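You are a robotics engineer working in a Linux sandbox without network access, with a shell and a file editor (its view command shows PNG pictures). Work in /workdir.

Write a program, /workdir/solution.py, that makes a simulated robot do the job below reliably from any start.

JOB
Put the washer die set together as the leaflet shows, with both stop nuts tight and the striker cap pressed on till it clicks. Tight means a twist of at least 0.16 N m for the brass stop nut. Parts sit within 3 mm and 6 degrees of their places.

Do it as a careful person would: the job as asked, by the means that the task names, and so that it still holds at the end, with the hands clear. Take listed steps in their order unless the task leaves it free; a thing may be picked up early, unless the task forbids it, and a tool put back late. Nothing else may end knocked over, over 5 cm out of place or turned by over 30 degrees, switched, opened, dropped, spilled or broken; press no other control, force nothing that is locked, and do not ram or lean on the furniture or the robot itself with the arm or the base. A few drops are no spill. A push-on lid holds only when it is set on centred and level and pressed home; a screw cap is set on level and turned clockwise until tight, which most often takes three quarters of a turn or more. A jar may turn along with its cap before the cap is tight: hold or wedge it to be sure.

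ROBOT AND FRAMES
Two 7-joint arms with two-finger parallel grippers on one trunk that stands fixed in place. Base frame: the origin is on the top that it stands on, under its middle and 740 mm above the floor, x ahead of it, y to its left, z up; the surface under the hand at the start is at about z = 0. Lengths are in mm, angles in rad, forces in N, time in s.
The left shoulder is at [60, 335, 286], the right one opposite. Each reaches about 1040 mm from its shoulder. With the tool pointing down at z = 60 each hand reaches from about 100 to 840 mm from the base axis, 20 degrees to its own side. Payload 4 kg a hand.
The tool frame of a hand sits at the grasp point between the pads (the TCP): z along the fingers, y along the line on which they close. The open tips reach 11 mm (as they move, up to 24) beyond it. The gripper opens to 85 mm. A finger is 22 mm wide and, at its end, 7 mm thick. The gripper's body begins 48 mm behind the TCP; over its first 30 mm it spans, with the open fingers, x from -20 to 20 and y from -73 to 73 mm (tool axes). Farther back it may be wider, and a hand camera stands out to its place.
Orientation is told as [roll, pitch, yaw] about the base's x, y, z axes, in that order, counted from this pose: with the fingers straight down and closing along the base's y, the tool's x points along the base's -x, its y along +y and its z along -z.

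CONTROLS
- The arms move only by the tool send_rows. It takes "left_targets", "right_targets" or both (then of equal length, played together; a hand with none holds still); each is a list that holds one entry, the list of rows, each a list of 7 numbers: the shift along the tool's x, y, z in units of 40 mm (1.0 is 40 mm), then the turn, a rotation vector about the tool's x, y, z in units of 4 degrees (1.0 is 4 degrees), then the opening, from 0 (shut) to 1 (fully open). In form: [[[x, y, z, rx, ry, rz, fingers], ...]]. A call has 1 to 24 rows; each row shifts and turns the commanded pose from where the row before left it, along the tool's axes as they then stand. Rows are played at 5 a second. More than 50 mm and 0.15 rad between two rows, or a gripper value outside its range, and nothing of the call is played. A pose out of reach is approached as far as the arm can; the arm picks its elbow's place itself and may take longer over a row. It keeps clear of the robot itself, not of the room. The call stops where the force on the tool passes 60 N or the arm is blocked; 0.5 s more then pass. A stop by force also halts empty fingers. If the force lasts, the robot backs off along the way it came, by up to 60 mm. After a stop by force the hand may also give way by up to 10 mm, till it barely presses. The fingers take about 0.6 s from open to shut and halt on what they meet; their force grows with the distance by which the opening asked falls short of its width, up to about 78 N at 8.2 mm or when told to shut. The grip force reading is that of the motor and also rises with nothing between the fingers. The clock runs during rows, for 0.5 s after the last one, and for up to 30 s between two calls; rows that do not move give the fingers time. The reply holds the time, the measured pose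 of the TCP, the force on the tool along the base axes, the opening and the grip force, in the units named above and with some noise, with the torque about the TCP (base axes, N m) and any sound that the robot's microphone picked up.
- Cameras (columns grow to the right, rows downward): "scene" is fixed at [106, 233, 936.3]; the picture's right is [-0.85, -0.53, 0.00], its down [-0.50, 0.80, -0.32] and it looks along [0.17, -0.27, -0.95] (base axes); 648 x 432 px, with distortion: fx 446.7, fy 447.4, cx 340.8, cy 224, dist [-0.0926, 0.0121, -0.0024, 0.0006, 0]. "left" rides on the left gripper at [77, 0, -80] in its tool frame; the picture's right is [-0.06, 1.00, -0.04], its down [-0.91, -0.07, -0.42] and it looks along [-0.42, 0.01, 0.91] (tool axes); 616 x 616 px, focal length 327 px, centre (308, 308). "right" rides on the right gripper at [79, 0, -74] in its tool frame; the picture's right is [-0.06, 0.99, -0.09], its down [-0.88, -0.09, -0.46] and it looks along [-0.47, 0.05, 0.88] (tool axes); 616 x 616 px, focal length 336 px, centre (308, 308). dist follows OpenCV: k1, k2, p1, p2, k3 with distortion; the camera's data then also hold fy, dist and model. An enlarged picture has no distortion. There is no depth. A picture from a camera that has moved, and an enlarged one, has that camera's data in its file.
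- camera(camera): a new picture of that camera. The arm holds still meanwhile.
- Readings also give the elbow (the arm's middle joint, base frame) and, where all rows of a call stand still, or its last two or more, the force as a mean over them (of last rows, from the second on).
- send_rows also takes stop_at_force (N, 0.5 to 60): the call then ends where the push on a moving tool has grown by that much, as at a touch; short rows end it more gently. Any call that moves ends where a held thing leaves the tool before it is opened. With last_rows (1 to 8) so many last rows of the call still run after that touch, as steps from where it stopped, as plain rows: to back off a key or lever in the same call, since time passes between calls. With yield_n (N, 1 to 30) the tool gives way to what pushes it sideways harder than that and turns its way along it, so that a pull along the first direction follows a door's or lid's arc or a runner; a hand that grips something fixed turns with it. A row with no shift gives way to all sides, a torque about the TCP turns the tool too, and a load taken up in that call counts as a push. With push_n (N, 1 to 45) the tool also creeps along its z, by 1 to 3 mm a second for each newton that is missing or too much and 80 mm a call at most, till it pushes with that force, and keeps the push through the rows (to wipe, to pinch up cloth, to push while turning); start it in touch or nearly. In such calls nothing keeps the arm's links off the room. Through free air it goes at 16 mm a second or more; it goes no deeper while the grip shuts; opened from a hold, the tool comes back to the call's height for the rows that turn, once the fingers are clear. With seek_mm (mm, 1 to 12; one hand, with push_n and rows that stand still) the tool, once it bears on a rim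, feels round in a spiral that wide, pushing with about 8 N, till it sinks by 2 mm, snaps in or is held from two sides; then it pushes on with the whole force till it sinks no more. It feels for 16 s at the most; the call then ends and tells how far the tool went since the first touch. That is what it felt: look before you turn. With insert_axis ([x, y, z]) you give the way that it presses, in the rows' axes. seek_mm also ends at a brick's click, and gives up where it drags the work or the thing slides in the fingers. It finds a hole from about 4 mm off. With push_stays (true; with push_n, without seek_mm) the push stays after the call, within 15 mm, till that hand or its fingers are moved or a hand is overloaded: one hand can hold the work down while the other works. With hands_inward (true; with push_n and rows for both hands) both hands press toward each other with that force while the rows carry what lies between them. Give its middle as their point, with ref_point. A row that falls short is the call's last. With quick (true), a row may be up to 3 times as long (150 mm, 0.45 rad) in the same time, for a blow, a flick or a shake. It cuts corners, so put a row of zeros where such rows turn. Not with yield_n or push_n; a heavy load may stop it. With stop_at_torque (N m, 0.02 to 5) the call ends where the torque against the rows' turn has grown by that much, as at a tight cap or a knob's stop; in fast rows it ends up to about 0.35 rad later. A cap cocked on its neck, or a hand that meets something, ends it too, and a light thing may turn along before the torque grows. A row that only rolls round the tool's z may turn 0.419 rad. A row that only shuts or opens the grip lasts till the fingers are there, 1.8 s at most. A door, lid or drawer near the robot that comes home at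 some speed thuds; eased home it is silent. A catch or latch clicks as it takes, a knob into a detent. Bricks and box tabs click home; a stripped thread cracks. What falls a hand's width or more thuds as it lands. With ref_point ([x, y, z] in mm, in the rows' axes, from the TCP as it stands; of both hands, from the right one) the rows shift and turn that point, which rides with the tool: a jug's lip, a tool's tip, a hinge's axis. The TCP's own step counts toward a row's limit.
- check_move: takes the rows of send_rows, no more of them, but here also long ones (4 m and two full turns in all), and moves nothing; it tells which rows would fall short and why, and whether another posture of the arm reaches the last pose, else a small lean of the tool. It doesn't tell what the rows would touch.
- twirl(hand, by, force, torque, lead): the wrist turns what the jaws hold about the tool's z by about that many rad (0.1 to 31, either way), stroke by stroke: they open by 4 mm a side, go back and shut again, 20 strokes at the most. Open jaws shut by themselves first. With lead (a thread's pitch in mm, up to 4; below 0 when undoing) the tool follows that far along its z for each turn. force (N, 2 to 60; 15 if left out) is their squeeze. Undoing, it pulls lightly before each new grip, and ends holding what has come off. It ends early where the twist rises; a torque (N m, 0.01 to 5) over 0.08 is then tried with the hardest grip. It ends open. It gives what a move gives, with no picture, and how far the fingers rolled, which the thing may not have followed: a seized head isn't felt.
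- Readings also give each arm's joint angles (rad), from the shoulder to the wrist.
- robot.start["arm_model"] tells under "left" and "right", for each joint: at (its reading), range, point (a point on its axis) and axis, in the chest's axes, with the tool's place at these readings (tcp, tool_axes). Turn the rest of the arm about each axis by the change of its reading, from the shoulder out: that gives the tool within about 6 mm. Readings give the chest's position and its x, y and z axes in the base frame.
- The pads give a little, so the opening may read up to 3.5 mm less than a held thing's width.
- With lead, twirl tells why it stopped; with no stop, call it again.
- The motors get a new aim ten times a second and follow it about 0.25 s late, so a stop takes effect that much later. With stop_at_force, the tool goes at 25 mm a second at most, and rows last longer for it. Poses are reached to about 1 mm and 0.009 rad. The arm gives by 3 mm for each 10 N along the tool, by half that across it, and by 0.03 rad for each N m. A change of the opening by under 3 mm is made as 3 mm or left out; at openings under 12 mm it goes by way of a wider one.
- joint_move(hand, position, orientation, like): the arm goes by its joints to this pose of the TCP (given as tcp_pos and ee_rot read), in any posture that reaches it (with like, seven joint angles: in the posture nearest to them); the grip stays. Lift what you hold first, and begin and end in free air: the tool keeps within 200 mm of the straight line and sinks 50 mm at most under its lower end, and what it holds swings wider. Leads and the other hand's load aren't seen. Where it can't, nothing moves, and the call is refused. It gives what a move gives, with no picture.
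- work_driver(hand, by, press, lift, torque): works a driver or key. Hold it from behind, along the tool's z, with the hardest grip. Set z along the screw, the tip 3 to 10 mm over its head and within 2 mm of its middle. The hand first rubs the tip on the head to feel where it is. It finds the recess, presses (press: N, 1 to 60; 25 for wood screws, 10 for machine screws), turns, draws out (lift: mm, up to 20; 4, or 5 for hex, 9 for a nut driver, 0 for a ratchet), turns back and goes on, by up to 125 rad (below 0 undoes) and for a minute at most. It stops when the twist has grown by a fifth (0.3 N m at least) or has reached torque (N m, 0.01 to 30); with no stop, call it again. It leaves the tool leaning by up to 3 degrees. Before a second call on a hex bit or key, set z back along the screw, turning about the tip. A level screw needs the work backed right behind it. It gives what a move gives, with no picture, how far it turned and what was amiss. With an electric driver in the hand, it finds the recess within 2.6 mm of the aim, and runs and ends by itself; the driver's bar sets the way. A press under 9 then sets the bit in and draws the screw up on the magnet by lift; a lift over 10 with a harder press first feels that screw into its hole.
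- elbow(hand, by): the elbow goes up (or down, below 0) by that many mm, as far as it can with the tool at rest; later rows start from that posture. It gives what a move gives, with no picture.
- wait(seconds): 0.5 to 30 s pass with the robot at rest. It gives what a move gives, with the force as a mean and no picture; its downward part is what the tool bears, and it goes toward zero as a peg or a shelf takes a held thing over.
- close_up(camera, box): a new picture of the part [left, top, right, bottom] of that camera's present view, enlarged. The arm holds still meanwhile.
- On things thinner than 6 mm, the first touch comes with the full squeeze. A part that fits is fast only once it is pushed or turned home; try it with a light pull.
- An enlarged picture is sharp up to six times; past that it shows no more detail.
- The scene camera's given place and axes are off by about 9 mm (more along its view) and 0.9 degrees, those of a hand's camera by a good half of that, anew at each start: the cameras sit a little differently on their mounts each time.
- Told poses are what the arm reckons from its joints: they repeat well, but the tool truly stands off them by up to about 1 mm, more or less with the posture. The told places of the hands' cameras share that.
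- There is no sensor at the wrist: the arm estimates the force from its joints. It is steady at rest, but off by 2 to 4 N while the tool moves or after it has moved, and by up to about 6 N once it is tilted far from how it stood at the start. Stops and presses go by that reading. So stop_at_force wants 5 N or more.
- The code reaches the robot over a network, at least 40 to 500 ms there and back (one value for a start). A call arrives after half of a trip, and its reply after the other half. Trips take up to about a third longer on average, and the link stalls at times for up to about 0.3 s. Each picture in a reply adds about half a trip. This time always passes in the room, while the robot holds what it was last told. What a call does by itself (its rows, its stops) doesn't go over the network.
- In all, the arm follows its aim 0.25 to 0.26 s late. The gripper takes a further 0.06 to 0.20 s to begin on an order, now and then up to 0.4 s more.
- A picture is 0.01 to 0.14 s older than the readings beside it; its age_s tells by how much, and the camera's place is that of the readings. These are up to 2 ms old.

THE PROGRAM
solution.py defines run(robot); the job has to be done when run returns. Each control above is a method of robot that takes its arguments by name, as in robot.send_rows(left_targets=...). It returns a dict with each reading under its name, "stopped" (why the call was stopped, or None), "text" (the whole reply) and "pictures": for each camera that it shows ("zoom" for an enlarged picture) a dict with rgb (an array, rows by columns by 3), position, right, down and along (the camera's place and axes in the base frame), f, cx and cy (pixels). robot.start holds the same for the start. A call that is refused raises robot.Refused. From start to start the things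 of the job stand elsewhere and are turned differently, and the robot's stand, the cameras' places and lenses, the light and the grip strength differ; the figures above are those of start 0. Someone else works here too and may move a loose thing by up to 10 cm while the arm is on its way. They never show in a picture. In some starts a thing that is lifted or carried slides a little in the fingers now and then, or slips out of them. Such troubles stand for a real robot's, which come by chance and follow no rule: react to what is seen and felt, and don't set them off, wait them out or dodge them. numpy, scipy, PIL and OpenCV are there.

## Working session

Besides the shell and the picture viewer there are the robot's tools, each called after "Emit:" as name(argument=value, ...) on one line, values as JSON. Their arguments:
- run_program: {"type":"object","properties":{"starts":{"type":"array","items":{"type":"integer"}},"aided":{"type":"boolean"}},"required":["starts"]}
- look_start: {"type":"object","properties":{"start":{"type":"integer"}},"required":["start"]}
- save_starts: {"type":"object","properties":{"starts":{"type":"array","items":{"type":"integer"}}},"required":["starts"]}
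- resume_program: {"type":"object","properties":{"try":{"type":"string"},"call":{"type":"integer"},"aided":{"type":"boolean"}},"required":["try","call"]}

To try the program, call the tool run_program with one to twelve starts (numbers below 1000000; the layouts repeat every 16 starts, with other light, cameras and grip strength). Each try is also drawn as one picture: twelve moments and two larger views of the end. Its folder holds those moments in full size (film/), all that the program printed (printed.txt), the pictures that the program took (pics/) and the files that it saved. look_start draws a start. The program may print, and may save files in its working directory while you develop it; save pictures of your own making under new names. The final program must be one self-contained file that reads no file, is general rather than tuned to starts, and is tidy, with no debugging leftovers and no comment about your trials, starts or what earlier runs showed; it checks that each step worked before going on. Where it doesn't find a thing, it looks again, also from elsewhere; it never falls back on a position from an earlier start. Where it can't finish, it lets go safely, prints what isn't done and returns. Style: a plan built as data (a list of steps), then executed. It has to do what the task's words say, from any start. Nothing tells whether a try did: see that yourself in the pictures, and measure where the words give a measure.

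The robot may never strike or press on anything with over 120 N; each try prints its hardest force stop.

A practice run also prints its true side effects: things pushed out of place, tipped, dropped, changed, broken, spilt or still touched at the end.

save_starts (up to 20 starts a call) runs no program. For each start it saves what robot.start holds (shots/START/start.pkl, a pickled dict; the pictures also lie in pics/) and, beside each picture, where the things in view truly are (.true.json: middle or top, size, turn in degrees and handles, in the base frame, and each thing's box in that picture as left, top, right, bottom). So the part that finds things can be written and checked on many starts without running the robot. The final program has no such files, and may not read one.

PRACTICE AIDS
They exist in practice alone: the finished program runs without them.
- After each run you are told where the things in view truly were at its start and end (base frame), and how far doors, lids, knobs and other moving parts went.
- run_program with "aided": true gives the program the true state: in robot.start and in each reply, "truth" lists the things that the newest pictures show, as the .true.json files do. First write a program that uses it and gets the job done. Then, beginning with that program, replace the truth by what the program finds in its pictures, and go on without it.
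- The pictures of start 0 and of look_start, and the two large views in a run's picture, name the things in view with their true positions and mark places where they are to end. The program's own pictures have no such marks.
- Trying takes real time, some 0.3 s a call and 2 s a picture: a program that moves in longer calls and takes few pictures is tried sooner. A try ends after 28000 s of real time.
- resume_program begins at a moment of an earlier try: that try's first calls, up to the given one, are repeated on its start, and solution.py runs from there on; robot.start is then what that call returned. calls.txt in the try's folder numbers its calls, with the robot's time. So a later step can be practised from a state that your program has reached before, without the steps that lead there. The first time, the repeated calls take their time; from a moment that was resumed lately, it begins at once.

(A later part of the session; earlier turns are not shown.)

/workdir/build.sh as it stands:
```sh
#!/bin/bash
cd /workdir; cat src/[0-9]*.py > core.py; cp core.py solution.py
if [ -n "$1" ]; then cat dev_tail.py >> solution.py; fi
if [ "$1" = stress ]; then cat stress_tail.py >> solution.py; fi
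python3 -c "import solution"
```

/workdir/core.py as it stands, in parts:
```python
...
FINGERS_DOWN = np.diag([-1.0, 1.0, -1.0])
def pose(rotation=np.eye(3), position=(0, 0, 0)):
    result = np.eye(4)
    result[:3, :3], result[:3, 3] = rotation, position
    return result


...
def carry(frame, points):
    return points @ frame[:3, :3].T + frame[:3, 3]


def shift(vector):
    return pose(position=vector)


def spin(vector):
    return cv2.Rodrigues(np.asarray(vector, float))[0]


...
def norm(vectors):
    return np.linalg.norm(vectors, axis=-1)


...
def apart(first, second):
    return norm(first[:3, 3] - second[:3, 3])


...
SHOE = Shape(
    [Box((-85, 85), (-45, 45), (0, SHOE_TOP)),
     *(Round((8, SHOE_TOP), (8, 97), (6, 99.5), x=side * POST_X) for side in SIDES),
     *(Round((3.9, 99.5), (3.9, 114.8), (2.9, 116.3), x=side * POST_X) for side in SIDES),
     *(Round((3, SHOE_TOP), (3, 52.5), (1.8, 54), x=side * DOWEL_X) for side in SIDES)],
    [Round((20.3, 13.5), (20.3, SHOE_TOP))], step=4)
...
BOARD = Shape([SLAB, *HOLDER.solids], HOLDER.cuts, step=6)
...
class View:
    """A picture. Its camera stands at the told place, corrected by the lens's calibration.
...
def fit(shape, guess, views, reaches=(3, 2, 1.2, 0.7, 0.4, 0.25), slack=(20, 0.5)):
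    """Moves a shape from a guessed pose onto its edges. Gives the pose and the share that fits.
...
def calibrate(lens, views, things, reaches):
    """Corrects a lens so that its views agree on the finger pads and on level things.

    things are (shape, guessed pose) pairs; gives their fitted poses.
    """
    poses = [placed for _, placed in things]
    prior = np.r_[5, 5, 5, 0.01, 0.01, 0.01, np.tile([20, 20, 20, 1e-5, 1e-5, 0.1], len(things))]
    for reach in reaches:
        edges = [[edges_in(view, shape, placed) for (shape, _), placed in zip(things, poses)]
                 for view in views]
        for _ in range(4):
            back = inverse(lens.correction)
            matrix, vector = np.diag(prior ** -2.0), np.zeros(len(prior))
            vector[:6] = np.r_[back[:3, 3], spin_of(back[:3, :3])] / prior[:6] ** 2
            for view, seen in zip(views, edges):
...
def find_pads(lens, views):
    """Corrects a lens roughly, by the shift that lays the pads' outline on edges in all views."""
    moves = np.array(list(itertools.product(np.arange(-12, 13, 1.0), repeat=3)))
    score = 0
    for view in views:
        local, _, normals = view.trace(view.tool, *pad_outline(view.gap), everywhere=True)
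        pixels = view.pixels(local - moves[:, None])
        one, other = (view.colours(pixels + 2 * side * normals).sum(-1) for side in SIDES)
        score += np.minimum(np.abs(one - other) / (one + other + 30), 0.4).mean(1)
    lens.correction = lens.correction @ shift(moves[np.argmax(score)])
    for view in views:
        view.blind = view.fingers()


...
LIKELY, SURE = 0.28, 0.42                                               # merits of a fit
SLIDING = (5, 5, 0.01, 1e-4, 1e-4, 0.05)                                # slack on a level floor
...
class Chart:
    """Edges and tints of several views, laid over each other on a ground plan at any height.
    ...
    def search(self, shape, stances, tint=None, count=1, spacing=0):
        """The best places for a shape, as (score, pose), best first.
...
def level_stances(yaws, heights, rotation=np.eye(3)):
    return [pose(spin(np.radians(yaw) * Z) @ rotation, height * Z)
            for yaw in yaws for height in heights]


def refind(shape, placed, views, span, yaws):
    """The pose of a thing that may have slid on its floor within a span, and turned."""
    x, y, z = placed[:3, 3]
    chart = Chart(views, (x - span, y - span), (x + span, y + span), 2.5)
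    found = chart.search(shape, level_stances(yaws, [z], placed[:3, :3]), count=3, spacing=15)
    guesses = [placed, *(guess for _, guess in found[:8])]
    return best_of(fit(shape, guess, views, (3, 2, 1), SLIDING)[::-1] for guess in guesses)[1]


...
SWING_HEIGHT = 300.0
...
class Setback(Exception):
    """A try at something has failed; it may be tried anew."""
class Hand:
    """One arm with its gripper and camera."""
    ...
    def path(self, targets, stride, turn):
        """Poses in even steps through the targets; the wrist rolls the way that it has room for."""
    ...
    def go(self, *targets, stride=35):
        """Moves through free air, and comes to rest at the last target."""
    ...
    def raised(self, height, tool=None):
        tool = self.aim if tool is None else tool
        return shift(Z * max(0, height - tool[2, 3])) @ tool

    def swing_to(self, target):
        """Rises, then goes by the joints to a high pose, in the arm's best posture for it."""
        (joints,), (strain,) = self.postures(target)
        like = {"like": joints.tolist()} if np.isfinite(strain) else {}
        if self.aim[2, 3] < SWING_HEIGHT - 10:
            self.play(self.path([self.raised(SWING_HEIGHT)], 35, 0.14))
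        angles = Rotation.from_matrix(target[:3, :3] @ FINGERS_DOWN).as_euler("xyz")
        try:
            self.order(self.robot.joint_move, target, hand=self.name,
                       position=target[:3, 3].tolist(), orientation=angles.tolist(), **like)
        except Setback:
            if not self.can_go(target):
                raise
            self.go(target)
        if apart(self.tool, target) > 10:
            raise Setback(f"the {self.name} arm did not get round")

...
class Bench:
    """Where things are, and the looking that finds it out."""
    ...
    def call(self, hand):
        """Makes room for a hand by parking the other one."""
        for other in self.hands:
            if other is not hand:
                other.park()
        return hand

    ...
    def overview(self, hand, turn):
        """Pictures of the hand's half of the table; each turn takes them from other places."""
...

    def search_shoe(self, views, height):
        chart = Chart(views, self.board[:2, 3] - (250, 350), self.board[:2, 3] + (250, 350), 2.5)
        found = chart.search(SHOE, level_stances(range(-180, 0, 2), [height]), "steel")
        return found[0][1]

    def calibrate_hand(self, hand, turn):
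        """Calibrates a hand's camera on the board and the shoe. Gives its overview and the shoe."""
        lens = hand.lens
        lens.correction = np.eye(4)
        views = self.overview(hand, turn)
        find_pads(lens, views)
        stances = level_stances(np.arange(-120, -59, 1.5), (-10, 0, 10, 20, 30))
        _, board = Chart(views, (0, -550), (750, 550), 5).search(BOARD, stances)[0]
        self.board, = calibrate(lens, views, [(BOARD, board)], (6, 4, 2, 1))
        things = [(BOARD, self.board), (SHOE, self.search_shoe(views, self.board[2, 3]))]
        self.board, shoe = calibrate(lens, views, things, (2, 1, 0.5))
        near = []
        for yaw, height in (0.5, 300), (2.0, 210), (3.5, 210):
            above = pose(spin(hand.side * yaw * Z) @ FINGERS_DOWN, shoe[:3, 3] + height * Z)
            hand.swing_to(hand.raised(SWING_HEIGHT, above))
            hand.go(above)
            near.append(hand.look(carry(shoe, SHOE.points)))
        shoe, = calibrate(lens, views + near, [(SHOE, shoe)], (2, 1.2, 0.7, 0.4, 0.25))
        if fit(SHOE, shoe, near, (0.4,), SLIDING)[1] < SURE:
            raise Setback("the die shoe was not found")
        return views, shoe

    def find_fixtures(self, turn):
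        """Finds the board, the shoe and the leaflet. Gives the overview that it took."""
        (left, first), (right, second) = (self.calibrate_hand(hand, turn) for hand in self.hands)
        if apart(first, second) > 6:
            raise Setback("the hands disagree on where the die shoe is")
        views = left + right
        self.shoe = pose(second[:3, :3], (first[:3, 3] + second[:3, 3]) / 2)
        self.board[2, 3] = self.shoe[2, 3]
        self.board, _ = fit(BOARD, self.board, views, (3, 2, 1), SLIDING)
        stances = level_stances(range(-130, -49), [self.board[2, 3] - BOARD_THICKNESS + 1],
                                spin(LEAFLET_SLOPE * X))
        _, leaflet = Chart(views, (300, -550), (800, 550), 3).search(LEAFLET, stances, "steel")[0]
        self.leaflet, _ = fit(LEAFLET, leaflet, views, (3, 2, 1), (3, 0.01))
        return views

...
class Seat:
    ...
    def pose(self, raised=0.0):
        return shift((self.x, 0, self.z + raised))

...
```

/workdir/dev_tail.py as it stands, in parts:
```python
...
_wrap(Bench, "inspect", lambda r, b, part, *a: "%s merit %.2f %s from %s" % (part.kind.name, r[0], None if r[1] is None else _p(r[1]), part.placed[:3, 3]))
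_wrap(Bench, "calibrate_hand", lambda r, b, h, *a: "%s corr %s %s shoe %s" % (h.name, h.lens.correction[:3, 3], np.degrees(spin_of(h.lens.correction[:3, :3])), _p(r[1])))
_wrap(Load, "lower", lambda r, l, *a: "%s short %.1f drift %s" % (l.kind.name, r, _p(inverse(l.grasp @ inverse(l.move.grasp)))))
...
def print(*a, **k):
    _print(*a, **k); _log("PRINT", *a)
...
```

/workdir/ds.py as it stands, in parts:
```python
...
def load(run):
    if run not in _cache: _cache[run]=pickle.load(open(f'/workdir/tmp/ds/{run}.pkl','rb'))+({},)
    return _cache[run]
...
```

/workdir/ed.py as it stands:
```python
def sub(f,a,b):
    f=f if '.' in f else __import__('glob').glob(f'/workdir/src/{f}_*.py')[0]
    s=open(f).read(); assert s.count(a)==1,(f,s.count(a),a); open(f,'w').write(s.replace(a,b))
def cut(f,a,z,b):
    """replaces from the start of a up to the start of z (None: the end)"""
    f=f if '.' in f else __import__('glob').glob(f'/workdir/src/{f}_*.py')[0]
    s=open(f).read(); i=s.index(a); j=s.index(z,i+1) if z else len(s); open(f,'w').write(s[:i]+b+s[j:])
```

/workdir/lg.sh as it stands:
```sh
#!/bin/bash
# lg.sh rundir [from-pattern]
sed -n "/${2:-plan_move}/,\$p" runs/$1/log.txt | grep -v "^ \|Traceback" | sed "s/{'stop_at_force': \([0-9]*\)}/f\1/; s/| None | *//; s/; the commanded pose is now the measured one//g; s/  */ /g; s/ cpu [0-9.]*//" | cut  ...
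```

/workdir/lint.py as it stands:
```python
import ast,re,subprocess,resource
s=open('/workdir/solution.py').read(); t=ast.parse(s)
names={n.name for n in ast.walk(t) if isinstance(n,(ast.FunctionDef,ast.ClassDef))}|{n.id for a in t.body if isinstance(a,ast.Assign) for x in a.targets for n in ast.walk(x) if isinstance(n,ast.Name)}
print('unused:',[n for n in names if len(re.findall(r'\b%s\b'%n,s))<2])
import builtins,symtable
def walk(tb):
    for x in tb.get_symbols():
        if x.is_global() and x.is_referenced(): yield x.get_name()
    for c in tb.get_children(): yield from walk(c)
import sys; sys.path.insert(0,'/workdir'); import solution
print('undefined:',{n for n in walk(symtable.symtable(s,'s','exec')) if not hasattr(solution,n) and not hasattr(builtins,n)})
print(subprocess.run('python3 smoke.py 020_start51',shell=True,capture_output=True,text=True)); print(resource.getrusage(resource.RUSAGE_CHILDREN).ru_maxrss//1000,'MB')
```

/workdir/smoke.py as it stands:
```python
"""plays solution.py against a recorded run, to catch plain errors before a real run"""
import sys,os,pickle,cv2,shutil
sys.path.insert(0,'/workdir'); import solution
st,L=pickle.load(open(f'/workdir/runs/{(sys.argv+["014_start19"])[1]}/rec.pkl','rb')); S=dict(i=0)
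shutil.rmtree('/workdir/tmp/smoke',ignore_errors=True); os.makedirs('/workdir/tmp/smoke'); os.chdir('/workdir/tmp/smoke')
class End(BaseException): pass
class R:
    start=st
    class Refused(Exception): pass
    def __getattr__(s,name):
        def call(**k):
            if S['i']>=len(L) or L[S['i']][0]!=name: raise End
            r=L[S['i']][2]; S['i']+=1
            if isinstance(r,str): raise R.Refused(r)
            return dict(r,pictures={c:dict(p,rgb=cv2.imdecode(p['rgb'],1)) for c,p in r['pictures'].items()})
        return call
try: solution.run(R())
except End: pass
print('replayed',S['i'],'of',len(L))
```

```bash
cd /workdir && cat > tmp/x.py <<'E'
from ed import *
sub('2','''np.arange(-12, 13, 1.0), repeat=3)))
''','''np.arange(-12, 13, 1.0), repeat=3))) * (1, 1, 2)
''')
sub('2','prior = np.r_[5, 5, 5,','prior = np.r_[5, 5, 8,')
sub('3','''def refind(shape, placed, views, span, yaws):''','''def refind(shape, placed, views, span, yaws, tint=None):''')
sub('3','''placed[:3, :3]), count=3, spacing=15)
    guesses = [placed, *(guess for _, guess in found[:8])]''','''placed[:3, :3]), tint, 3, 15)
    guesses = [placed, *(guess for _, guess in found[:8])]''')
cut('6','''    def search_shoe(''','''    def calibrate_hand''','')
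sub('6','''        things = [(BOARD, self.board), (SHOE, self.search_shoe(views, self.board[2, 3]))]
        self.board, shoe = calibrate(lens, views, things, (2, 1, 0.5))
''','''        shoe = refind(SHOE, shift(self.board[:3, 3]), views, 300, range(-180, 0, 2), "steel")
        self.board, shoe = calibrate(lens, views, [(BOARD, self.board), (SHOE, shoe)], (2, 1, 0.5))
''')
E
python3 - < tmp/x.py && ./build.sh && cat > t_cal.py <<'E'
"""replays the calibration of recorded runs"""
import sys,glob,re,pickle,types; sys.path.insert(0,'/workdir')
from multiprocessing import Pool
import core
from core import *
np.set_printoptions(precision=1,suppress=True,linewidth=200)
nums=lambda s:np.array(re.findall(r'-?\d+\.?\d*',s),float)
def one(d):
    try: st,L=pickle.load(open(d+'/rec.pkl','rb'))
    except Exception: return
    pics=[(k['camera'],list(r['pictures'].values())[0]) for n,k,r in L[:45] if n in('camera','close_up')][:10]; del L
    B=Bench(types.SimpleNamespace(start=st))
    Hand.swing_to=Hand.go=Hand.park=lambda *a:None
    def look(h,*a):
        c,p=pics.pop(0); assert c==h.name; return View(dict(p,rgb=cv2.imdecode(p['rgb'],1)),h.lens,85)
    Hand.look=look; out=[]
    old=[nums(x.split('corr')[1]) for x in open(d+'/log.txt') if 'calibrate_hand' in x and 'corr' in x][-2:]
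    for h,o in zip(B.hands,old):
        try: _,s=B.calibrate_hand(h,0); out.append(max(norm(h.lens.correction[:3,3]-o[:3]),norm(s[:3,3]-o[6:9])))
        except Setback: out.append(99)
    return d[5:],np.array(out)
if __name__=='__main__':
    ds=[d for d in sorted(glob.glob('runs/0*')) if d[5:8] in ('010','014','018','020','024')]
    with Pool(4) as p: R=[r for r in p.map(one,ds,1) if r]
    print(len(R),[r for r in R if r[1].max()>0.5])
E
nproc; time python3 t_cal.py
```

```text
2
51 [('024_start111', array([ 0.5, 99. ]))]
real	3m37.061s
user	6m54.233s
sys	0m11.060s
```

```bash
cd /workdir && cat > tmp/y.py <<'E'
from t_cal import *
old=core.refind
def rf(*a):
    r=old(*a); print('board',a[1][:3,3],'shoe',r[:3,3]); return r
core.refind=rf
print(one('runs/024_start111'))
E
python3 - < tmp/y.py
```

```text
board [345.4 134.6  10.5] shoe [354.7 154.8  10.5]
board [630.4 220.9  15.5] shoe [350.  151.4  15.5]
('024_start111', array([ 0.5, 99. ]))
```

```bash
cd /workdir && cat > tmp/x.py <<'E'
from ed import *
cut('6','''    def calibrate_hand(self, hand, turn):''','''        self.shoe = pose(second[:3, :3]''','''    def calibrate_hand(self, hand, views, shoe):
        """Calibrates a hand's camera by its overview and by near views. Gives the shoe's pose."""
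        _, shoe = calibrate(hand.lens, views, [(BOARD, self.board), (SHOE, shoe)], (3, 2, 1, 0.5))
        near = []
        for yaw, height in (0.5, 300), (2.0, 210), (3.5, 210):
            above = pose(spin(hand.side * yaw * Z) @ FINGERS_DOWN, shoe[:3, 3] + height * Z)
            self.call(hand).swing_to(hand.raised(SWING_HEIGHT, above))
            hand.go(above)
            near.append(hand.look(carry(shoe, SHOE.points)))
        shoe, = calibrate(hand.lens, views + near, [(SHOE, shoe)], (2, 1.2, 0.7, 0.4, 0.25))
        if fit(SHOE, shoe, near, (0.4,), SLIDING)[1] < SURE:
            raise Setback("the die shoe was not found")
        return shoe

    def find_fixtures(self, turn):
        """Finds the board, the shoe and the leaflet. Gives the overview that it took."""
        halves = {hand: self.overview(hand, turn) for hand in self.hands}
        views = [view for half in halves.values() for view in half]
        for hand, half in halves.items():
            find_pads(hand.lens, half)
        stances = level_stances(np.arange(-120, -59, 1.5), (-10, 0, 10, 20, 30))
        _, board = Chart(views, (0, -550), (750, 550), 5).search(BOARD, stances)[0]
        for hand, half in halves.items():
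            self.board, = calibrate(hand.lens, half, [(BOARD, board)], (6, 4, 2, 1))
        shoe = refind(SHOE, shift(self.board[:3, 3]), views, 300, range(-180, 0, 2), "steel")
        first, second = (self.calibrate_hand(hand, halves[hand], shoe) for hand in self.hands[::-1])
        if apart(first, second) > 6:
            raise Setback("the hands disagree on where the die shoe is")
''')
sub('2','''    score = 0
    for view in views:
        local, _, normals''','''    lens.correction, score = np.eye(4), 0
    for view in views:
        local, _, normals''')
sub('2','lens.correction = lens.correction @ shift(moves[np.argmax(score)])','lens.correction = shift(moves[np.argmax(score)])')
cut('t_cal.py','''    def look(h,*a):''','''if __name__''','''    def look(h,*a):
        c,p=pics.pop([c for c,_ in pics].index(h.name)); return View(dict(p,rgb=cv2.imdecode(p['rgb'],1)),h.lens,85)
    Hand.look=look
    old=[nums(x.split('corr')[1]) for x in open(d+'/log.txt') if 'calibrate_hand' in x and 'corr' in x][-2:]
    try: B.find_fixtures(0)
    except Setback: return d[5:],np.r_[B.board[:3,3],99]
    return d[5:],np.array([norm(h.lens.correction[:3,3]-o[:3]) for h,o in zip(B.hands,old)]+[norm(B.shoe[:3,3]-(old[0]+old[1])[6:9]/2)])
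''')
E
python3 - < tmp/x.py && ./build.sh && sed -i 's/Pool(4)/Pool(2)/' t_cal.py && time python3 t_cal.py
```

```text
51 [('024_start111', array([343.5, 134.8,  10.7,  99. ]))]
real	3m16.628s
user	6m13.611s
sys	0m8.882s
```

```bash
cd /workdir; W=210 ./lg.sh 024_start116 "screw the first stop nut tight: " | grep -v "ranked\|sightings" | sed 's/stops so far: 1, the hardest at 69 N//' | grep "plan_move\|left the\|take NUT\|survey\|inspect stop\|gap 2[89]\|gap 30" | head -50
```

```text
[256 934s] inspect stop nut merit 0.04 [ 424. -127.1 24.8] t105.8 y6.8 from [ 338.7 -166.9 29.5]
[261 947s] inspect stop nut merit 0.50 [443.8 80.6 119.7] t0.0 y-128.2 from [443.9 80.9 127. ]
[265 955s] survey cap[395 249 21] nut[ 266 -186 17] nut[443 80 119] punch[427 158 46]
[269 964s] inspect stop nut merit 0.52 [443.4 80.6 120.4] t0.0 y-136.3 from [443.8 80.6 119.7]
[274 997s] send_rows left {} pos [443.6 79.8 146.8] F [0.2, 0.7, 0.4] gap 29.2 
[275 998s] send_rows left {'stop_at_torque': 0.4} pos [443.5 79.8 146.8] F [0.8, 0.6, 0.3] gap 29.2 | stopped in row 3 (left hand): the torque grew by the amount asked | 
[276 999s] send_rows left {'stop_at_torque': 0.4} pos [443.6 79.9 146.8] F [1.3, 0.7, 0.1] gap 29.2 | stopped in row 3 (left hand): the torque grew by the amount asked | 
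[285 1023s] inspect stop nut merit 0.62 [ 266.1 -185.7 17.8] t0.0 y61.5 from [ 266.2 -186. 17.2]
[285 1023s] plan_move stop nut right cost 2.0 open 48 grasp z21.2 pitch 15; tool [ 269.7 -183.5 39. ] t165.0 y31.5 -> [363.1 -4.8 140.2] t165.0 y-13.5
[288 1037s] fit#86 take NUT q0.72 [ 267. -185.5 19.3] t0.5 y-148.5 moved [0.9 0.2 1.5]
[291 1044s] send_rows right {} pos [ 270.4 -183.8 39.5] F [0.8, -0.2, 1.1] gap 29.5 
[292 1045s] send_rows right {} pos [ 270.1 -183.6 69.5] F [-0.1, 0.2, -0.9] gap 29.5 
[294 1047s] send_rows right {} pos [ 269.2 -183.7 148.8] F [-0.1, 0.8, -1.2] gap 21.2 | stopped in row 4 (right hand): the held thing left the tool | 
[294 1047s] PRINT set the second stop nut on its stud: the right hand was stopped: stopped in row 4 (right hand): the held thing left the tool
[312 1121s] survey cap[395 249 22] nut[ 254 -138 16] punch[427 159 46]
[317 1136s] inspect stop nut merit 0.57 [ 254.9 -138.9 17.9] t180.0 y91.8 from [ 254.6 -138.8 16.8]
[317 1136s] plan_move stop nut none
[317 1136s] plan_move stop nut none
[317 1136s] plan_move stop nut right cost 7.5 open 48 grasp z-15.0 pitch 120; tool [ 265.4 -148.7 32.9] t120.0 y136.8 -> [ 393.1 -261.6 26.2] t150.0 y-45.0
[320 1152s] fit#107 take NUT q0.64 [ 255.2 -140.4 19.3] t179.5 y136.8 moved [ 0.2 -1.6 1.4]
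[323 1159s] send_rows right {} pos [ 266. -149.9 32.7] F [0.4, -2.1, 0.5] gap 29.5 
[324 1160s] send_rows right {} pos [ 265.9 -150. 63. ] F [0.6, -2.8, -2.3] gap 18.7 | stopped in row 5 (right hand): the held thing left the tool | 
[324 1160s] PRINT set the second stop nut on its stud: the right hand was stopped: stopped in row 5 (right hand): the held thing left the tool
[347 1243s] inspect stop nut merit 0.58 [ 255.4 -138.5 17.7] t180.0 y89.4 from [ 255.8 -137.4 15.6]
[352 1255s] survey cap[395 248 21] nut[ 255 -138 17] punch[427 159 46]
[357 1271s] inspect stop nut merit 0.50 [ 255.5 -138.2 18. ] t180.0 y-38.3 from [ 255.4 -138.5 17.7]
[357 1271s] plan_move stop nut none
[357 1271s] plan_move stop nut none
[357 1271s] plan_move stop nut right cost 7.5 open 48 grasp z-15.0 pitch 120; tool [ 266.7 -147.1 32.9] t120.0 y141.7 -> [ 393.1 -261.6 26.2] t150.0 y-45.0
[360 1287s] fit#130 take NUT q0.65 [ 255.8 -139.6 19. ] t179.6 y141.7 moved [ 0.4 -1.4 1.1]
[363 1293s] send_rows right {} pos [ 266.9 -147.8 32.9] F [1.0, -3.3, -1.4] gap 29.2 
[364 1294s] send_rows right {} pos [ 267.2 -148.6 63. ] F [0.4, -1.0, -1.7] gap 29.2 
[366 1300s] send_rows right {} pos [ 366.2 -238.7 173.7] F [0.3, -0.6, 0.3] gap 29.2 
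[367 1303s] send_rows right {} pos [ 392.6 -261.9 51.6] F [2.4, -1.1, -1.0] gap 29.2 
[368 1306s] send_rows right f7 pos [ 393.1 -261.7 26.7] F [-0.5, -0.3, 1.3] gap 29.2 | stopped in row 12 (right hand): the force on the tool changed by as much as was asked; the commanded pose now lies on the r
[375 1322s] inspect stop nut merit 0.52 [ 383.1 -250.4 10.9] t89.9 y-135.1 from [ 382.6 -251. 11.9]
[375 1322s] plan_move stop nut none
[375 1322s] plan_move stop nut none
[375 1322s] plan_move stop nut right cost 4.0 open 48 grasp z-5.7 pitch 105; tool [ 387.1 -254.4 26.8] t164.9 y134.9 -> [ 481.4 -288.6 27.8] t165.0 y135.0
[378 1335s] fit#132 take NUT q0.72 [ 383. -250.5 11.4] t89.9 y-72.0 moved [-0.1 -0.1 0.5]
[381 1340s] send_rows right {} pos [ 386.9 -255.1 27.4] F [2.0, -1.8, 0.2] gap 28.8 
[382 1342s] send_rows right {} pos [ 387.5 -254.9 57.6] F [0.3, 0.1, 0.4] gap 19.1 | stopped in row 5 (right hand): the held thing left the tool | 
[382 1342s] PRINT set the second stop nut on its stud: the right hand was stopped: stopped in row 5 (right hand): the held thing left the tool
[405 1422s] inspect stop nut merit 0.55 [ 370.4 -258.2 12.1] t89.9 y-141.0 from [ 371.2 -259.4 7.6]
[410 1434s] survey cap[395 248 21] nut[ 370 -258 12] punch[427 159 46]
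[415 1448s] inspect stop nut merit 0.53 [ 370.4 -258. 12.3] t89.9 y-141.2 from [ 370.4 -258.2 12.1]
[415 1448s] plan_move stop nut none
[415 1448s] plan_move stop nut right cost 6.1 open 48 grasp z17.0 pitch 60; tool [ 359.8 -244.8 26.6] t150.1 y128.8 -> [ 423.4 -351. 23.5] t120.0 y90.0
[418 1462s] fit#155 take NUT q0.54 [ 369.3 -257.4 12.8] t90.1 y148.0 moved [-1.1 0.6 0.5]
[421 1468s] send_rows right {} pos [ 359.6 -244.5 26.4] F [0.5, 1.4, 1.9] gap 29.9 
```

```bash
cd /workdir && cat > tmp/x.py <<'E'
from ed import *
sub('4','''        if apart(self.tool, target) > 10:
            raise Setback(f"the {self.name} arm did not get round")''','''        if self.reply["stopped"] or apart(self.tool, target) > 10:
            raise Setback(f"the {self.name} arm did not get round: {self.reply['stopped']}")''')
E
python3 - < tmp/x.py && ./build.sh && python3 lint.py && awk 'length>100' core.py; sed -i 's/_p(r\[1\])))$/_p(r)))/' dev_tail.py; grep -n '"calibrate_hand"' dev_tail.py | cut -c150-; grep -n '"inspect"' dev_tail.py | cut -c80-; ./build.sh dev && cp core.py tmp/core028.py && cat > tmp/y.py <<'E'
import os,t_cal,solution
for n in 'Bench Hand View Setback'.split(): setattr(t_cal,n,getattr(solution,n))
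os.chdir('tmp/smoke'); print(t_cal.one('/workdir/runs/024_start112')); print(open('log.txt').read()[-600:])
E
python3 - < tmp/y.py
```

```text
unused: ['run']
undefined: {'side'}
CompletedProcess(args='python3 smoke.py 020_start51', returncode=0, stdout='lay the die ring in the shoe: the left arm did not get round: None\nreplayed 7 of 517\n', stderr='')
178 MB
on[:3, :3])), _p(r)))
(part.kind.name, r[0], None if r[1] is None else _p(r[1]), part.placed[:3, 3]))
('dir/runs/024_start112', array([0.3, 0.3, 0.2]))
 fit#10 calibrate_hand SHOE q0.80 [354.1 -18.7  11.6] t0.0 y-81.6 moved [ 0. -0. -0.]
[0 0s] calibrate_hand right corr [-1.8  5.8  5.3] [-0.1  0.5  0.5] shoe [354.1 -18.7  11.6] t0.0 y-81.6 cpu 1.0
[0 0s]   fit#11 calibrate_hand SHOE q0.75 [354.3 -18.7  11.4] t0.0 y-81.6 moved [ 0.  0. -0.]
[0 0s] calibrate_hand left corr [-6.3  3.5  2.5] [-0.5 -0.6 -0. ] shoe [354.3 -18.7  11.4] t0.0 y-81.5 cpu 0.9
[0 0s]   fit#12 find_fixtures BOARD q0.64 [345.3 -12.2  11.5] t0.0 y-84.6 moved [-0.9  0.3 -0. ]
[0 0s]   fit#13 find_fixtures LEAFLET q0.90 [512.6   3.3   4.9] t60.1 y-84.6 moved [-3.4  1.3  4.4]
```

Emit:
run_program(starts=[102,116,124,125,126,127,128,129,130,131])

```text
start 102: the program ran to its end; ended at 1280 s after 451 calls; force stops 0; side effects: none; picture: runs/028_start102/film.png
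truly, at the start (base frame, mm): die shoe middle [361.0, 64.0, 65.0], turned -90.0 degrees; die ring middle [477.0, -98.0, 18.0], turned -46.0 degrees; yellow stripper bridge middle [368.0, 268.0, 19.0], turned -92.0 degrees; blue die spring middle [292.0, 172.0, 37.0], turned -98.0 degrees; blue die spring middle [146.0, 215.0, 9.0], turned -81.0 degrees; punch plate middle [222.0, 302.0, 13.0], turned -171.0 degrees; blanking punch middle [368.0, -105.0, 43.0], turned -144.0 degrees; red striker cap middle [418.0, 188.0, 18.0], turned -156.0 degrees; brass stop nut middle [260.0, -133.0, 16.0], turned 169.0 degrees; brass stop nut middle [219.0, -222.0, 6.0], turned -3.0 degrees; washer die set leaflet middle [599.0, 65.0, 128.0], turned -84.0 degrees; washer die set kit board middle [335.0, 38.0, 13.0], turned -84.0 degrees
truly, at the end (base frame, mm): die shoe middle [361.0, 63.0, 65.0], turned -90.0 degrees; die ring middle [361.0, 63.0, 32.0], turned -87.0 degrees; yellow stripper bridge middle [362.0, 64.0, 43.0], turned -90.0 degrees; blue die spring middle [362.0, 123.0, 61.0], turned -92.0 degrees; blue die spring middle [362.0, 3.0, 61.0], turned -133.0 degrees; punch plate middle [362.0, 64.0, 99.0], turned 90.0 degrees; blanking punch middle [362.0, 63.0, 87.0], turned -137.0 degrees; red striker cap middle [362.0, 63.0, 126.0], turned 133.0 degrees; brass stop nut middle [361.0, 123.0, 116.0], turned 95.0 degrees; brass stop nut middle [361.0, 3.0, 116.0], turned 17.0 degrees; washer die set kit board middle [336.0, 37.0, 13.0], turned -84.0 degrees; washer die set leaflet middle [599.0, 65.0, 128.0], turned -84.0 degrees
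lay the die ring in the shoe: the right hand was stopped: stopped in row 5 (right hand): the held thing left the tool; the commanded pose is now the measured one
set the stripper bridge on its dowels: the left hand was stopped: stopped in row 7 (left hand): the held thing left the tool; the commanded pose is now the measured one
set the second stop nut on its stud: the stop nut is not where it was
The die set is together.

start 116: the program ran to its end; ended at 1054 s after 360 calls; force stops 0; side effects: none; picture: runs/028_start116/film.png
truly, at the start (base frame, mm): die shoe middle [404.0, 30.0, 68.0], turned -133.0 degrees; die ring middle [461.0, -162.0, 21.0], turned -153.0 degrees; yellow stripper bridge middle [322.0, 197.0, 22.0], turned -121.0 degrees; blue die spring middle [141.0, 243.0, 12.0], turned -80.0 degrees; blue die spring middle [186.0, 357.0, 12.0], turned -170.0 degrees; punch plate middle [266.0, 36.0, 18.0], turned 97.0 degrees; blanking punch middle [429.0, 159.0, 46.0], turned 48.0 degrees; red striker cap middle [397.0, 248.0, 21.0], turned -102.0 degrees; brass stop nut middle [337.0, -168.0, 19.0], turned 45.0 degrees; brass stop nut middle [266.0, -186.0, 19.0], turned 174.0 degrees; washer die set leaflet middle [608.0, 77.0, 130.0], turned -83.0 degrees; washer die set kit board middle [346.0, 46.0, 16.0], turned -83.0 degrees
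truly, at the end (base frame, mm): die shoe middle [404.0, 30.0, 68.0], turned -133.0 degrees; die ring middle [404.0, 31.0, 35.0], turned 177.0 degrees; yellow stripper bridge middle [405.0, 30.0, 46.0], turned 48.0 degrees; blue die spring middle [445.0, 74.0, 64.0], turned 91.0 degrees; blue die spring middle [364.0, -14.0, 64.0], turned 105.0 degrees; punch plate middle [405.0, 30.0, 102.0], turned -133.0 degrees; blanking punch middle [405.0, 30.0, 90.0], turned 48.0 degrees; red striker cap middle [405.0, 30.0, 129.0], turned 52.0 degrees; brass stop nut middle [445.0, 75.0, 119.0], turned -57.0 degrees; brass stop nut middle [364.0, -14.0, 119.0], turned 123.0 degrees; washer die set leaflet middle [608.0, 77.0, 130.0], turned -83.0 degrees; washer die set kit board middle [346.0, 46.0, 16.0], turned -83.0 degrees
The die set is together.

start 124: the program ran to its end; ended at 1250 s after 389 calls; force stops 0; side effects: none; picture: runs/028_start124/film.png
truly, at the start (base frame, mm): die shoe middle [378.0, 87.0, 67.0], turned -88.0 degrees; die ring middle [350.0, -129.0, 20.0], turned 138.0 degrees; yellow stripper bridge middle [294.0, 282.0, 21.0], turned -71.0 degrees; blue die spring middle [210.0, 227.0, 39.0], turned -162.0 degrees; blue die spring middle [313.0, 343.0, 39.0], turned -135.0 degrees; punch plate middle [239.0, 109.0, 17.0], turned 90.0 degrees; blanking punch middle [363.0, -66.0, 45.0], turned 35.0 degrees; red striker cap middle [429.0, 253.0, 20.0], turned -73.0 degrees; brass stop nut middle [326.0, -168.0, 18.0], turned -135.0 degrees; brass stop nut middle [280.0, -183.0, 18.0], turned 15.0 degrees; washer die set kit board middle [343.0, 86.0, 15.0], turned -88.0 degrees; washer die set leaflet middle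 [610.0, 128.0, 130.0], turned -89.0 degrees
truly, at the end (base frame, mm): die shoe middle [378.0, 87.0, 67.0], turned -89.0 degrees; die ring middle [378.0, 87.0, 34.0], turned 113.0 degrees; yellow stripper bridge middle [378.0, 87.0, 45.0], turned -89.0 degrees; blue die spring middle [376.0, 147.0, 63.0], turned -139.0 degrees; blue die spring middle [380.0, 27.0, 63.0], turned -119.0 degrees; punch plate middle [378.0, 87.0, 101.0], turned 91.0 degrees; blanking punch middle [378.0, 87.0, 89.0], turned 77.0 degrees; red striker cap middle [378.0, 87.0, 128.0], turned 83.0 degrees; brass stop nut middle [376.0, 147.0, 118.0], turned -176.0 degrees; brass stop nut middle [379.0, 27.0, 118.0], turned -43.0 degrees; washer die set kit board middle [343.0, 86.0, 15.0], turned -88.0 degrees; washer die set leaflet middle [610.0, 128.0, 130.0], turned -89.0 degrees
slide the punch plate on the posts: the punch plate is not where it was
set the striker cap on the punch: the striker cap is not where it was
The die set is together.

start 125: the program ran to its end; ended at 1205 s after 407 calls; force stops 0; side effects: none; picture: runs/028_start125/film.png
truly, at the start (base frame, mm): die shoe middle [359.0, -19.0, 64.0], turned 84.0 degrees; die ring middle [385.0, 103.0, 17.0], turned -114.0 degrees; yellow stripper bridge middle [276.0, 118.0, 18.0], turned 112.0 degrees; blue die spring middle [167.0, 132.0, 36.0], turned 163.0 degrees; blue die spring middle [97.0, 251.0, 9.0], turned -98.0 degrees; punch plate middle [170.0, -9.0, 14.0], turned -167.0 degrees; blanking punch middle [337.0, -209.0, 42.0], turned 53.0 degrees; red striker cap middle [284.0, -191.0, 17.0], turned 155.0 degrees; brass stop nut middle [177.0, -177.0, 15.0], turned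 131.0 degrees; brass stop nut middle [184.0, -284.0, 6.0], turned -73.0 degrees; washer die set leaflet middle [538.0, -23.0, 127.0], turned -93.0 degrees; washer die set kit board middle [274.0, -8.0, 12.0], turned -93.0 degrees
truly, at the end (base frame, mm): die shoe middle [360.0, -19.0, 64.0], turned 84.0 degrees; die ring middle [360.0, -19.0, 31.0], turned -94.0 degrees; yellow stripper bridge middle [360.0, -19.0, 42.0], turned 84.0 degrees; blue die spring middle [366.0, 40.0, 60.0], turned -127.0 degrees; punch plate middle [360.0, -19.0, 98.0], turned -96.0 degrees; blanking punch middle [359.0, -19.0, 86.0], turned -22.0 degrees; red striker cap middle [359.0, -19.0, 125.0], turned 122.0 degrees; brass stop nut middle [366.0, 40.0, 116.0], turned 57.0 degrees; brass stop nut middle [353.0, -79.0, 116.0], turned -134.0 degrees; washer die set leaflet middle [538.0, -23.0, 127.0], turned -93.0 degrees; washer die set kit board middle [274.0, -8.0, 12.0], turned -93.0 degrees
slip the second spring on its post: the left hand was stopped: stopped in row 21 (left hand): the held thing left the tool; the commanded pose is now the measured one
set the first stop nut on its stud: the right hand was stopped: stopped in row 5 (right hand): the held thing left the tool; the commanded pose is now the measured one
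The die set is together.

start 126: the program ran to its end; ended at 1273 s after 391 calls; force stops 0; side effects: none; picture: runs/028_start126/film.png
truly, at the start (base frame, mm): die shoe middle [374.0, 13.0, 70.0], turned -112.0 degrees; die ring middle [434.0, -253.0, 23.0], turned 42.0 degrees; yellow stripper bridge middle [420.0, 170.0, 24.0], turned -67.0 degrees; blue die spring middle [297.0, 204.0, 42.0], turned 68.0 degrees; blue die spring middle [209.0, -184.0, 42.0], turned 4.0 degrees; punch plate middle [230.0, -26.0, 20.0], turned 66.0 degrees; blanking punch middle [351.0, -198.0, 48.0], turned -158.0 degrees; red striker cap middle [321.0, 133.0, 23.0], turned -101.0 degrees; brass stop nut middle [298.0, -175.0, 21.0], turned -52.0 degrees; brass stop nut middle [192.0, -297.0, 9.0], turned -80.0 degrees; washer die set leaflet middle [582.0, -24.0, 132.0], turned -86.0 degrees; washer die set kit board middle [327.0, -53.0, 18.0], turned -86.0 degrees
truly, at the end (base frame, mm): die shoe middle [374.0, 13.0, 70.0], turned -112.0 degrees; die ring middle [375.0, 14.0, 37.0], turned 135.0 degrees; yellow stripper bridge middle [374.0, 13.0, 48.0], turned 68.0 degrees; blue die spring middle [396.0, 69.0, 66.0], turned 93.0 degrees; blue die spring middle [352.0, -42.0, 66.0], turned -39.0 degrees; punch plate middle [374.0, 13.0, 104.0], turned 68.0 degrees; blanking punch middle [374.0, 13.0, 92.0], turned -101.0 degrees; red striker cap middle [374.0, 13.0, 131.0], turned 138.0 degrees; brass stop nut middle [397.0, 69.0, 121.0], turned 56.0 degrees; brass stop nut middle [352.0, -42.0, 121.0], turned -111.0 degrees; washer die set leaflet middle [582.0, -24.0, 132.0], turned -86.0 degrees; washer die set kit board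 middle [327.0, -53.0, 18.0], turned -86.0 degrees
lay the die ring in the shoe: the die ring is not where it was
set the stripper bridge on its dowels: the left hand was stopped: stopped in row 4 (left hand): the held thing left the tool; the commanded pose is now the measured one
The die set is together.

start 127: the program ran to its end; ended at 1047 s after 307 calls; force stops 0; side effects: none; picture: runs/028_start127/film.png
truly, at the start (base frame, mm): die shoe middle [352.0, 154.0, 70.0], turned -77.0 degrees; die ring middle [465.0, 153.0, 23.0], turned 111.0 degrees; yellow stripper bridge middle [366.0, 329.0, 24.0], turned 164.0 degrees; blue die spring middle [280.0, 378.0, 42.0], turned 117.0 degrees; blue die spring middle [369.0, -33.0, 42.0], turned -164.0 degrees; punch plate middle [223.0, 135.0, 20.0], turned 97.0 degrees; blanking punch middle [334.0, 9.0, 48.0], turned 88.0 degrees; red striker cap middle [488.0, 1.0, 23.0], turned 104.0 degrees; brass stop nut middle [456.0, -89.0, 21.0], turned 170.0 degrees; brass stop nut middle [228.0, -138.0, 11.0], turned -19.0 degrees; washer die set kit board middle [342.0, 135.0, 18.0], turned -83.0 degrees; washer die set leaflet middle [605.0, 165.0, 133.0], turned -83.0 degrees
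truly, at the end (base frame, mm): die shoe middle [353.0, 154.0, 70.0], turned -77.0 degrees; die ring middle [353.0, 155.0, 37.0], turned 98.0 degrees; yellow stripper bridge middle [353.0, 154.0, 48.0], turned 103.0 degrees; blue die spring middle [339.0, 213.0, 66.0], turned 102.0 degrees; blue die spring middle [367.0, 96.0, 66.0], turned -63.0 degrees; punch plate middle [353.0, 154.0, 104.0], turned 103.0 degrees; blanking punch middle [353.0, 154.0, 92.0], turned 4.0 degrees; red striker cap middle [353.0, 154.0, 131.0], turned 109.0 degrees; brass stop nut middle [339.0, 213.0, 121.0], turned 0.0 degrees; brass stop nut middle [366.0, 96.0, 121.0], turned -1.0 degrees; washer die set kit board middle [343.0, 135.0, 18.0], turned -83.0 degrees; washer die set leaflet middle [605.0, 165.0, 133.0], turned -83.0 degrees
The die set is together.

start 128: the program ran to its end; ended at 978 s after 348 calls; force stops 0; side effects: none; picture: runs/028_start128/film.png
truly, at the start (base frame, mm): die shoe middle [355.0, -19.0, 70.0], turned -82.0 degrees; die ring middle [325.0, 127.0, 23.0], turned 66.0 degrees; yellow stripper bridge middle [382.0, 217.0, 24.0], turned -18.0 degrees; blue die spring middle [204.0, 196.0, 42.0], turned 112.0 degrees; blue die spring middle [346.0, -191.0, 42.0], turned 12.0 degrees; punch plate middle [268.0, -12.0, 20.0], turned 99.0 degrees; blanking punch middle [215.0, 122.0, 48.0], turned 8.0 degrees; red striker cap middle [491.0, -77.0, 19.0], turned -90.0 degrees; brass stop nut middle [395.0, -254.0, 21.0], turned 47.0 degrees; brass stop nut middle [211.0, -223.0, 9.0], turned -69.0 degrees; washer die set leaflet middle [609.0, 11.0, 132.0], turned -85.0 degrees; washer die set kit board middle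 [346.0, -13.0, 18.0], turned -85.0 degrees
truly, at the end (base frame, mm): die shoe middle [355.0, -19.0, 70.0], turned -82.0 degrees; die ring middle [355.0, -19.0, 37.0], turned 55.0 degrees; yellow stripper bridge middle [355.0, -19.0, 48.0], turned -82.0 degrees; blue die spring middle [346.0, 40.0, 66.0], turned 145.0 degrees; blue die spring middle [364.0, -78.0, 66.0], turned -100.0 degrees; punch plate middle [355.0, -19.0, 104.0], turned 98.0 degrees; blanking punch middle [355.0, -19.0, 92.0], turned -95.0 degrees; red striker cap middle [355.0, -19.0, 131.0], turned 78.0 degrees; brass stop nut middle [346.0, 40.0, 121.0], turned -155.0 degrees; brass stop nut middle [363.0, -78.0, 121.0], turned -76.0 degrees; washer die set kit board middle [346.0, -13.0, 18.0], turned -85.0 degrees; washer die set leaflet middle [609.0, 11.0, 132.0], turned -85.0 degrees
The die set is together.

start 129: the program ran to its end; ended at 1053 s after 332 calls; force stops 0; side effects: none; picture: runs/028_start129/film.png
truly, at the start (base frame, mm): die shoe middle [372.0, 47.0, 67.0], turned -92.0 degrees; die ring middle [421.0, 182.0, 20.0], turned -173.0 degrees; yellow stripper bridge middle [344.0, 262.0, 21.0], turned -2.0 degrees; blue die spring middle [280.0, 132.0, 39.0], turned -107.0 degrees; blue die spring middle [450.0, 4.0, 39.0], turned 86.0 degrees; punch plate middle [230.0, 5.0, 17.0], turned 101.0 degrees; blanking punch middle [265.0, 229.0, 45.0], turned -177.0 degrees; red striker cap middle [452.0, 57.0, 20.0], turned 162.0 degrees; brass stop nut middle [345.0, -205.0, 18.0], turned 149.0 degrees; brass stop nut middle [208.0, -199.0, 8.0], turned 30.0 degrees; washer die set leaflet middle [592.0, 93.0, 129.0], turned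 -86.0 degrees; washer die set kit board middle [329.0, 50.0, 15.0], turned -85.0 degrees
truly, at the end (base frame, mm): die shoe middle [372.0, 47.0, 67.0], turned -92.0 degrees; die ring middle [372.0, 46.0, 34.0], turned 65.0 degrees; yellow stripper bridge middle [372.0, 46.0, 45.0], turned 88.0 degrees; blue die spring middle [374.0, 107.0, 63.0], turned 164.0 degrees; blue die spring middle [370.0, -13.0, 63.0], turned -20.0 degrees; punch plate middle [372.0, 46.0, 101.0], turned 88.0 degrees; blanking punch middle [372.0, 46.0, 89.0], turned -149.0 degrees; red striker cap middle [372.0, 46.0, 128.0], turned -20.0 degrees; brass stop nut middle [374.0, 106.0, 118.0], turned -72.0 degrees; brass stop nut middle [370.0, -13.0, 118.0], turned 42.0 degrees; washer die set kit board middle [329.0, 50.0, 15.0], turned -85.0 degrees; washer die set leaflet middle [592.0, 93.0, 129.0], turned -86.0 degrees
set the stripper bridge on its dowels: the left hand was stopped: stopped in row 10 (left hand): the held thing left the tool; the commanded pose is now the measured one
The die set is together.

start 130: the program ran to its end; ended at 1112 s after 342 calls; force stops 0; side effects: none; picture: runs/028_start130/film.png
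truly, at the start (base frame, mm): die shoe middle [358.0, 24.0, 68.0], turned -83.0 degrees; die ring middle [414.0, 186.0, 21.0], turned 39.0 degrees; yellow stripper bridge middle [297.0, 203.0, 22.0], turned 97.0 degrees; blue die spring middle [213.0, -123.0, 40.0], turned 147.0 degrees; blue die spring middle [306.0, 285.0, 40.0], turned -85.0 degrees; punch plate middle [234.0, 37.0, 18.0], turned -107.0 degrees; blanking punch middle [470.0, -152.0, 46.0], turned -68.0 degrees; red striker cap middle [391.0, -208.0, 21.0], turned -85.0 degrees; brass stop nut middle [330.0, -237.0, 19.0], turned -160.0 degrees; brass stop nut middle [177.0, -222.0, 7.0], turned 159.0 degrees; washer die set leaflet middle [590.0, 43.0, 131.0], turned -84.0 degrees; washer die set kit board middle [323.0, 20.0, 16.0], turned -83.0 degrees
truly, at the end (base frame, mm): die shoe middle [358.0, 23.0, 68.0], turned -83.0 degrees; die ring middle [358.0, 23.0, 35.0], turned -7.0 degrees; yellow stripper bridge middle [358.0, 23.0, 46.0], turned 97.0 degrees; blue die spring middle [365.0, -36.0, 64.0], turned 95.0 degrees; blue die spring middle [351.0, 84.0, 64.0], turned -84.0 degrees; punch plate middle [358.0, 24.0, 102.0], turned -83.0 degrees; red striker cap middle [358.0, 24.0, 129.0], turned -61.0 degrees; brass stop nut middle [351.0, 83.0, 120.0], turned -101.0 degrees; brass stop nut middle [365.0, -36.0, 120.0], turned -33.0 degrees; washer die set kit board middle [324.0, 20.0, 16.0], turned -83.0 degrees; washer die set leaflet middle [590.0, 43.0, 131.0], turned -84.0 degrees
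lay the die ring in the shoe: the die ring is not where it was
The die set is together.

start 131: the program ran to its end; ended at 1485 s after 483 calls; force stops 0; side effects: none; picture: runs/028_start131/film.png
truly, at the start (base frame, mm): die shoe middle [435.0, 71.0, 69.0], turned 86.0 degrees; die ring middle [439.0, 257.0, 22.0], turned 170.0 degrees; yellow stripper bridge middle [360.0, 284.0, 23.0], turned 73.0 degrees; blue die spring middle [221.0, 365.0, 29.0], turned 113.0 degrees; blue die spring middle [373.0, 351.0, 41.0], turned -150.0 degrees; punch plate middle [245.0, 187.0, 19.0], turned -66.0 degrees; blanking punch middle [428.0, -123.0, 47.0], turned -115.0 degrees; red striker cap middle [493.0, -102.0, 22.0], turned -110.0 degrees; brass stop nut middle [236.0, -91.0, 10.0], turned -180.0 degrees; brass stop nut middle [292.0, -220.0, 8.0], turned -15.0 degrees; washer die set kit board middle [360.0, 93.0, 17.0], turned -84.0 degrees; washer die set leaflet middle [612.0, 208.0, 132.0], turned -83.0 degrees
truly, at the end (base frame, mm): die shoe middle [435.0, 71.0, 69.0], turned 86.0 degrees; die ring middle [435.0, 71.0, 36.0], turned -117.0 degrees; yellow stripper bridge middle [435.0, 71.0, 47.0], turned 86.0 degrees; blue die spring middle [431.0, 11.0, 65.0], turned 144.0 degrees; blue die spring middle [438.0, 131.0, 65.0], turned -51.0 degrees; punch plate middle [435.0, 71.0, 103.0], turned -94.0 degrees; blanking punch middle [435.0, 72.0, 91.0], turned 55.0 degrees; red striker cap middle [435.0, 72.0, 130.0], turned -105.0 degrees; brass stop nut middle [439.0, 131.0, 121.0], turned -51.0 degrees; brass stop nut middle [431.0, 11.0, 121.0], turned -149.0 degrees; washer die set kit board middle [360.0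, 93.0, 17.0], turned -84.0 degrees; washer die set leaflet middle [612.0, 208.0, 132.0], turned -83.0 degrees
set the first stop nut on its stud: the right hand was stopped: stopped in row 14 (right hand): the held thing left the tool; the commanded pose is now the measured one
set the second stop nut on its stud: the right hand was stopped: stopped in row 4 (right hand): the held thing left the tool; the commanded pose is now the measured one
set the second stop nut on its stud: the right hand was stopped: stopped in row 11 (right hand): the held thing left the tool; the commanded pose is now the measured one
set the second stop nut on its stud: the left hand was stopped: stopped in row 5 (left hand): the held thing left the tool; the commanded pose is now the measured one
The die set is together.
```

```bash
cd /workdir; cat > tmp/x.py <<'E'
import pickle,numpy as np,glob
np.set_printoptions(precision=2,suppress=True,linewidth=200)
for d in sorted(glob.glob('runs/028_*')):
    st,L=pickle.load(open(d+'/rec.pkl','rb')); L=[x for x in L if not isinstance(x[2],str)]
    G=[];last=-99
    for i,(n,k,r) in enumerate(L):
        if n=='twirl':
            if i-last>12: G.append([])
            G[-1].append(i); last=i
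    for g in G:
        h=L[g[0]][1]['hand']; R=[L[i][2] for i in range(g[0]-1,g[-1]+1)]
        J=np.array([r[h+'_joint angles'] for r in R]); P=np.array([r[h+'_tcp_pos'] for r in R]); P-=P[0]
        tq=[(L[i][2][h+'_wrist_torque'][2]) for i in range(g[-1],g[-1]+7) if 'stop_at_torque' in L[i][1]]
        print(d[-3:],h,len(g),'j3',J[:,2].min(),J[:,2].max(),'j7',J[:,6].min(),J[:,6].max(),'xy %.1f'%np.linalg.norm(P[:,:2],axis=1).max(),'rolled %.1f'%sum(L[i][2]['fingers rolled'] for i in g),tq)
    print('   heard',[r['heard'] for n,k,r in L if r.get('heard')])
E
python3 - < tmp/x.py
```

```text
102 right 14 j3 -1.114 -0.195 j7 -0.11 2.4 xy 1.4 rolled 37.0 [0.0, 0.03]
102 right 14 j3 -1.265 -0.236 j7 -0.108 2.334 xy 1.6 rolled 37.0 [0.12, 0.15]
   heard ['thud', 'snap']
116 right 14 j3 -1.196 -0.154 j7 -0.197 2.328 xy 1.9 rolled 37.0 [0.11, -0.01]
116 right 14 j3 -1.585 -0.223 j7 -0.356 2.171 xy 1.3 rolled 37.0 [0.27, 0.06, 0.02]
   heard ['snap']
124 right 14 j3 -1.037 -0.173 j7 -0.115 2.452 xy 1.6 rolled 37.0 [0.12, 0.07]
124 right 14 j3 -1.232 -0.204 j7 -0.106 2.34 xy 1.1 rolled 37.0 [0.27, -0.05, 0.04]
   heard ['snap']
125 right 14 j3 -1.239 -0.215 j7 -0.11 2.344 xy 1.2 rolled 37.0 [0.05, -0.17, -0.15]
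125 right 14 j3 -1.623 -0.251 j7 -0.106 2.295 xy 1.4 rolled 37.0 [-0.31, -0.34]
   heard ['thud', 'snap']
126 right 14 j3 -1.723 -0.178 j7 -0.106 2.335 xy 1.9 rolled 37.0 [0.17, -0.05, -0.07]
126 right 14 j3 -1.62 -0.264 j7 -0.105 2.225 xy 1.7 rolled 37.0 [0.02, -0.08]
   heard ['snap']
127 right 14 j3 -1.539 -0.157 j7 -0.113 2.625 xy 1.3 rolled 37.0 [0.12, 0.12]
127 left 3 j3 -1.342 -0.635 j7 0.934 3.068 xy 0.8 rolled 37.1 [0.17, 0.07]
   heard ['snap']
128 right 14 j3 -1.847 -0.241 j7 -0.106 2.555 xy 1.1 rolled 37.0 [-0.05, -0.06]
128 right 14 j3 -1.623 -0.253 j7 -0.103 2.334 xy 1.7 rolled 37.0 [-0.19, 0.03]
   heard ['snap']
129 right 14 j3 -1.728 -0.195 j7 -0.113 2.609 xy 2.3 rolled 37.0 [0.19, 0.17]
129 left 3 j3 -1.127 -0.478 j7 0.77 2.974 xy 1.0 rolled 37.5 [0.19, 0.16]
   heard ['thud', 'snap']
130 right 14 j3 -1.606 -0.215 j7 -0.106 2.496 xy 1.6 rolled 37.0 [-0.08, -0.12]
130 left 3 j3 -1.107 -0.354 j7 0.396 2.918 xy 0.3 rolled 37.4 [0.04, -0.06]
   heard ['snap']
131 left 3 j3 -1.223 -0.433 j7 -2.527 3.051 xy 0.4 rolled 37.4 [0.12, 0.07]
131 right 14 j3 -1.133 -0.164 j7 -0.105 2.381 xy 1.5 rolled 37.0 [0.46, 0.4]
   heard ['thud', 'thud', 'snap']
```

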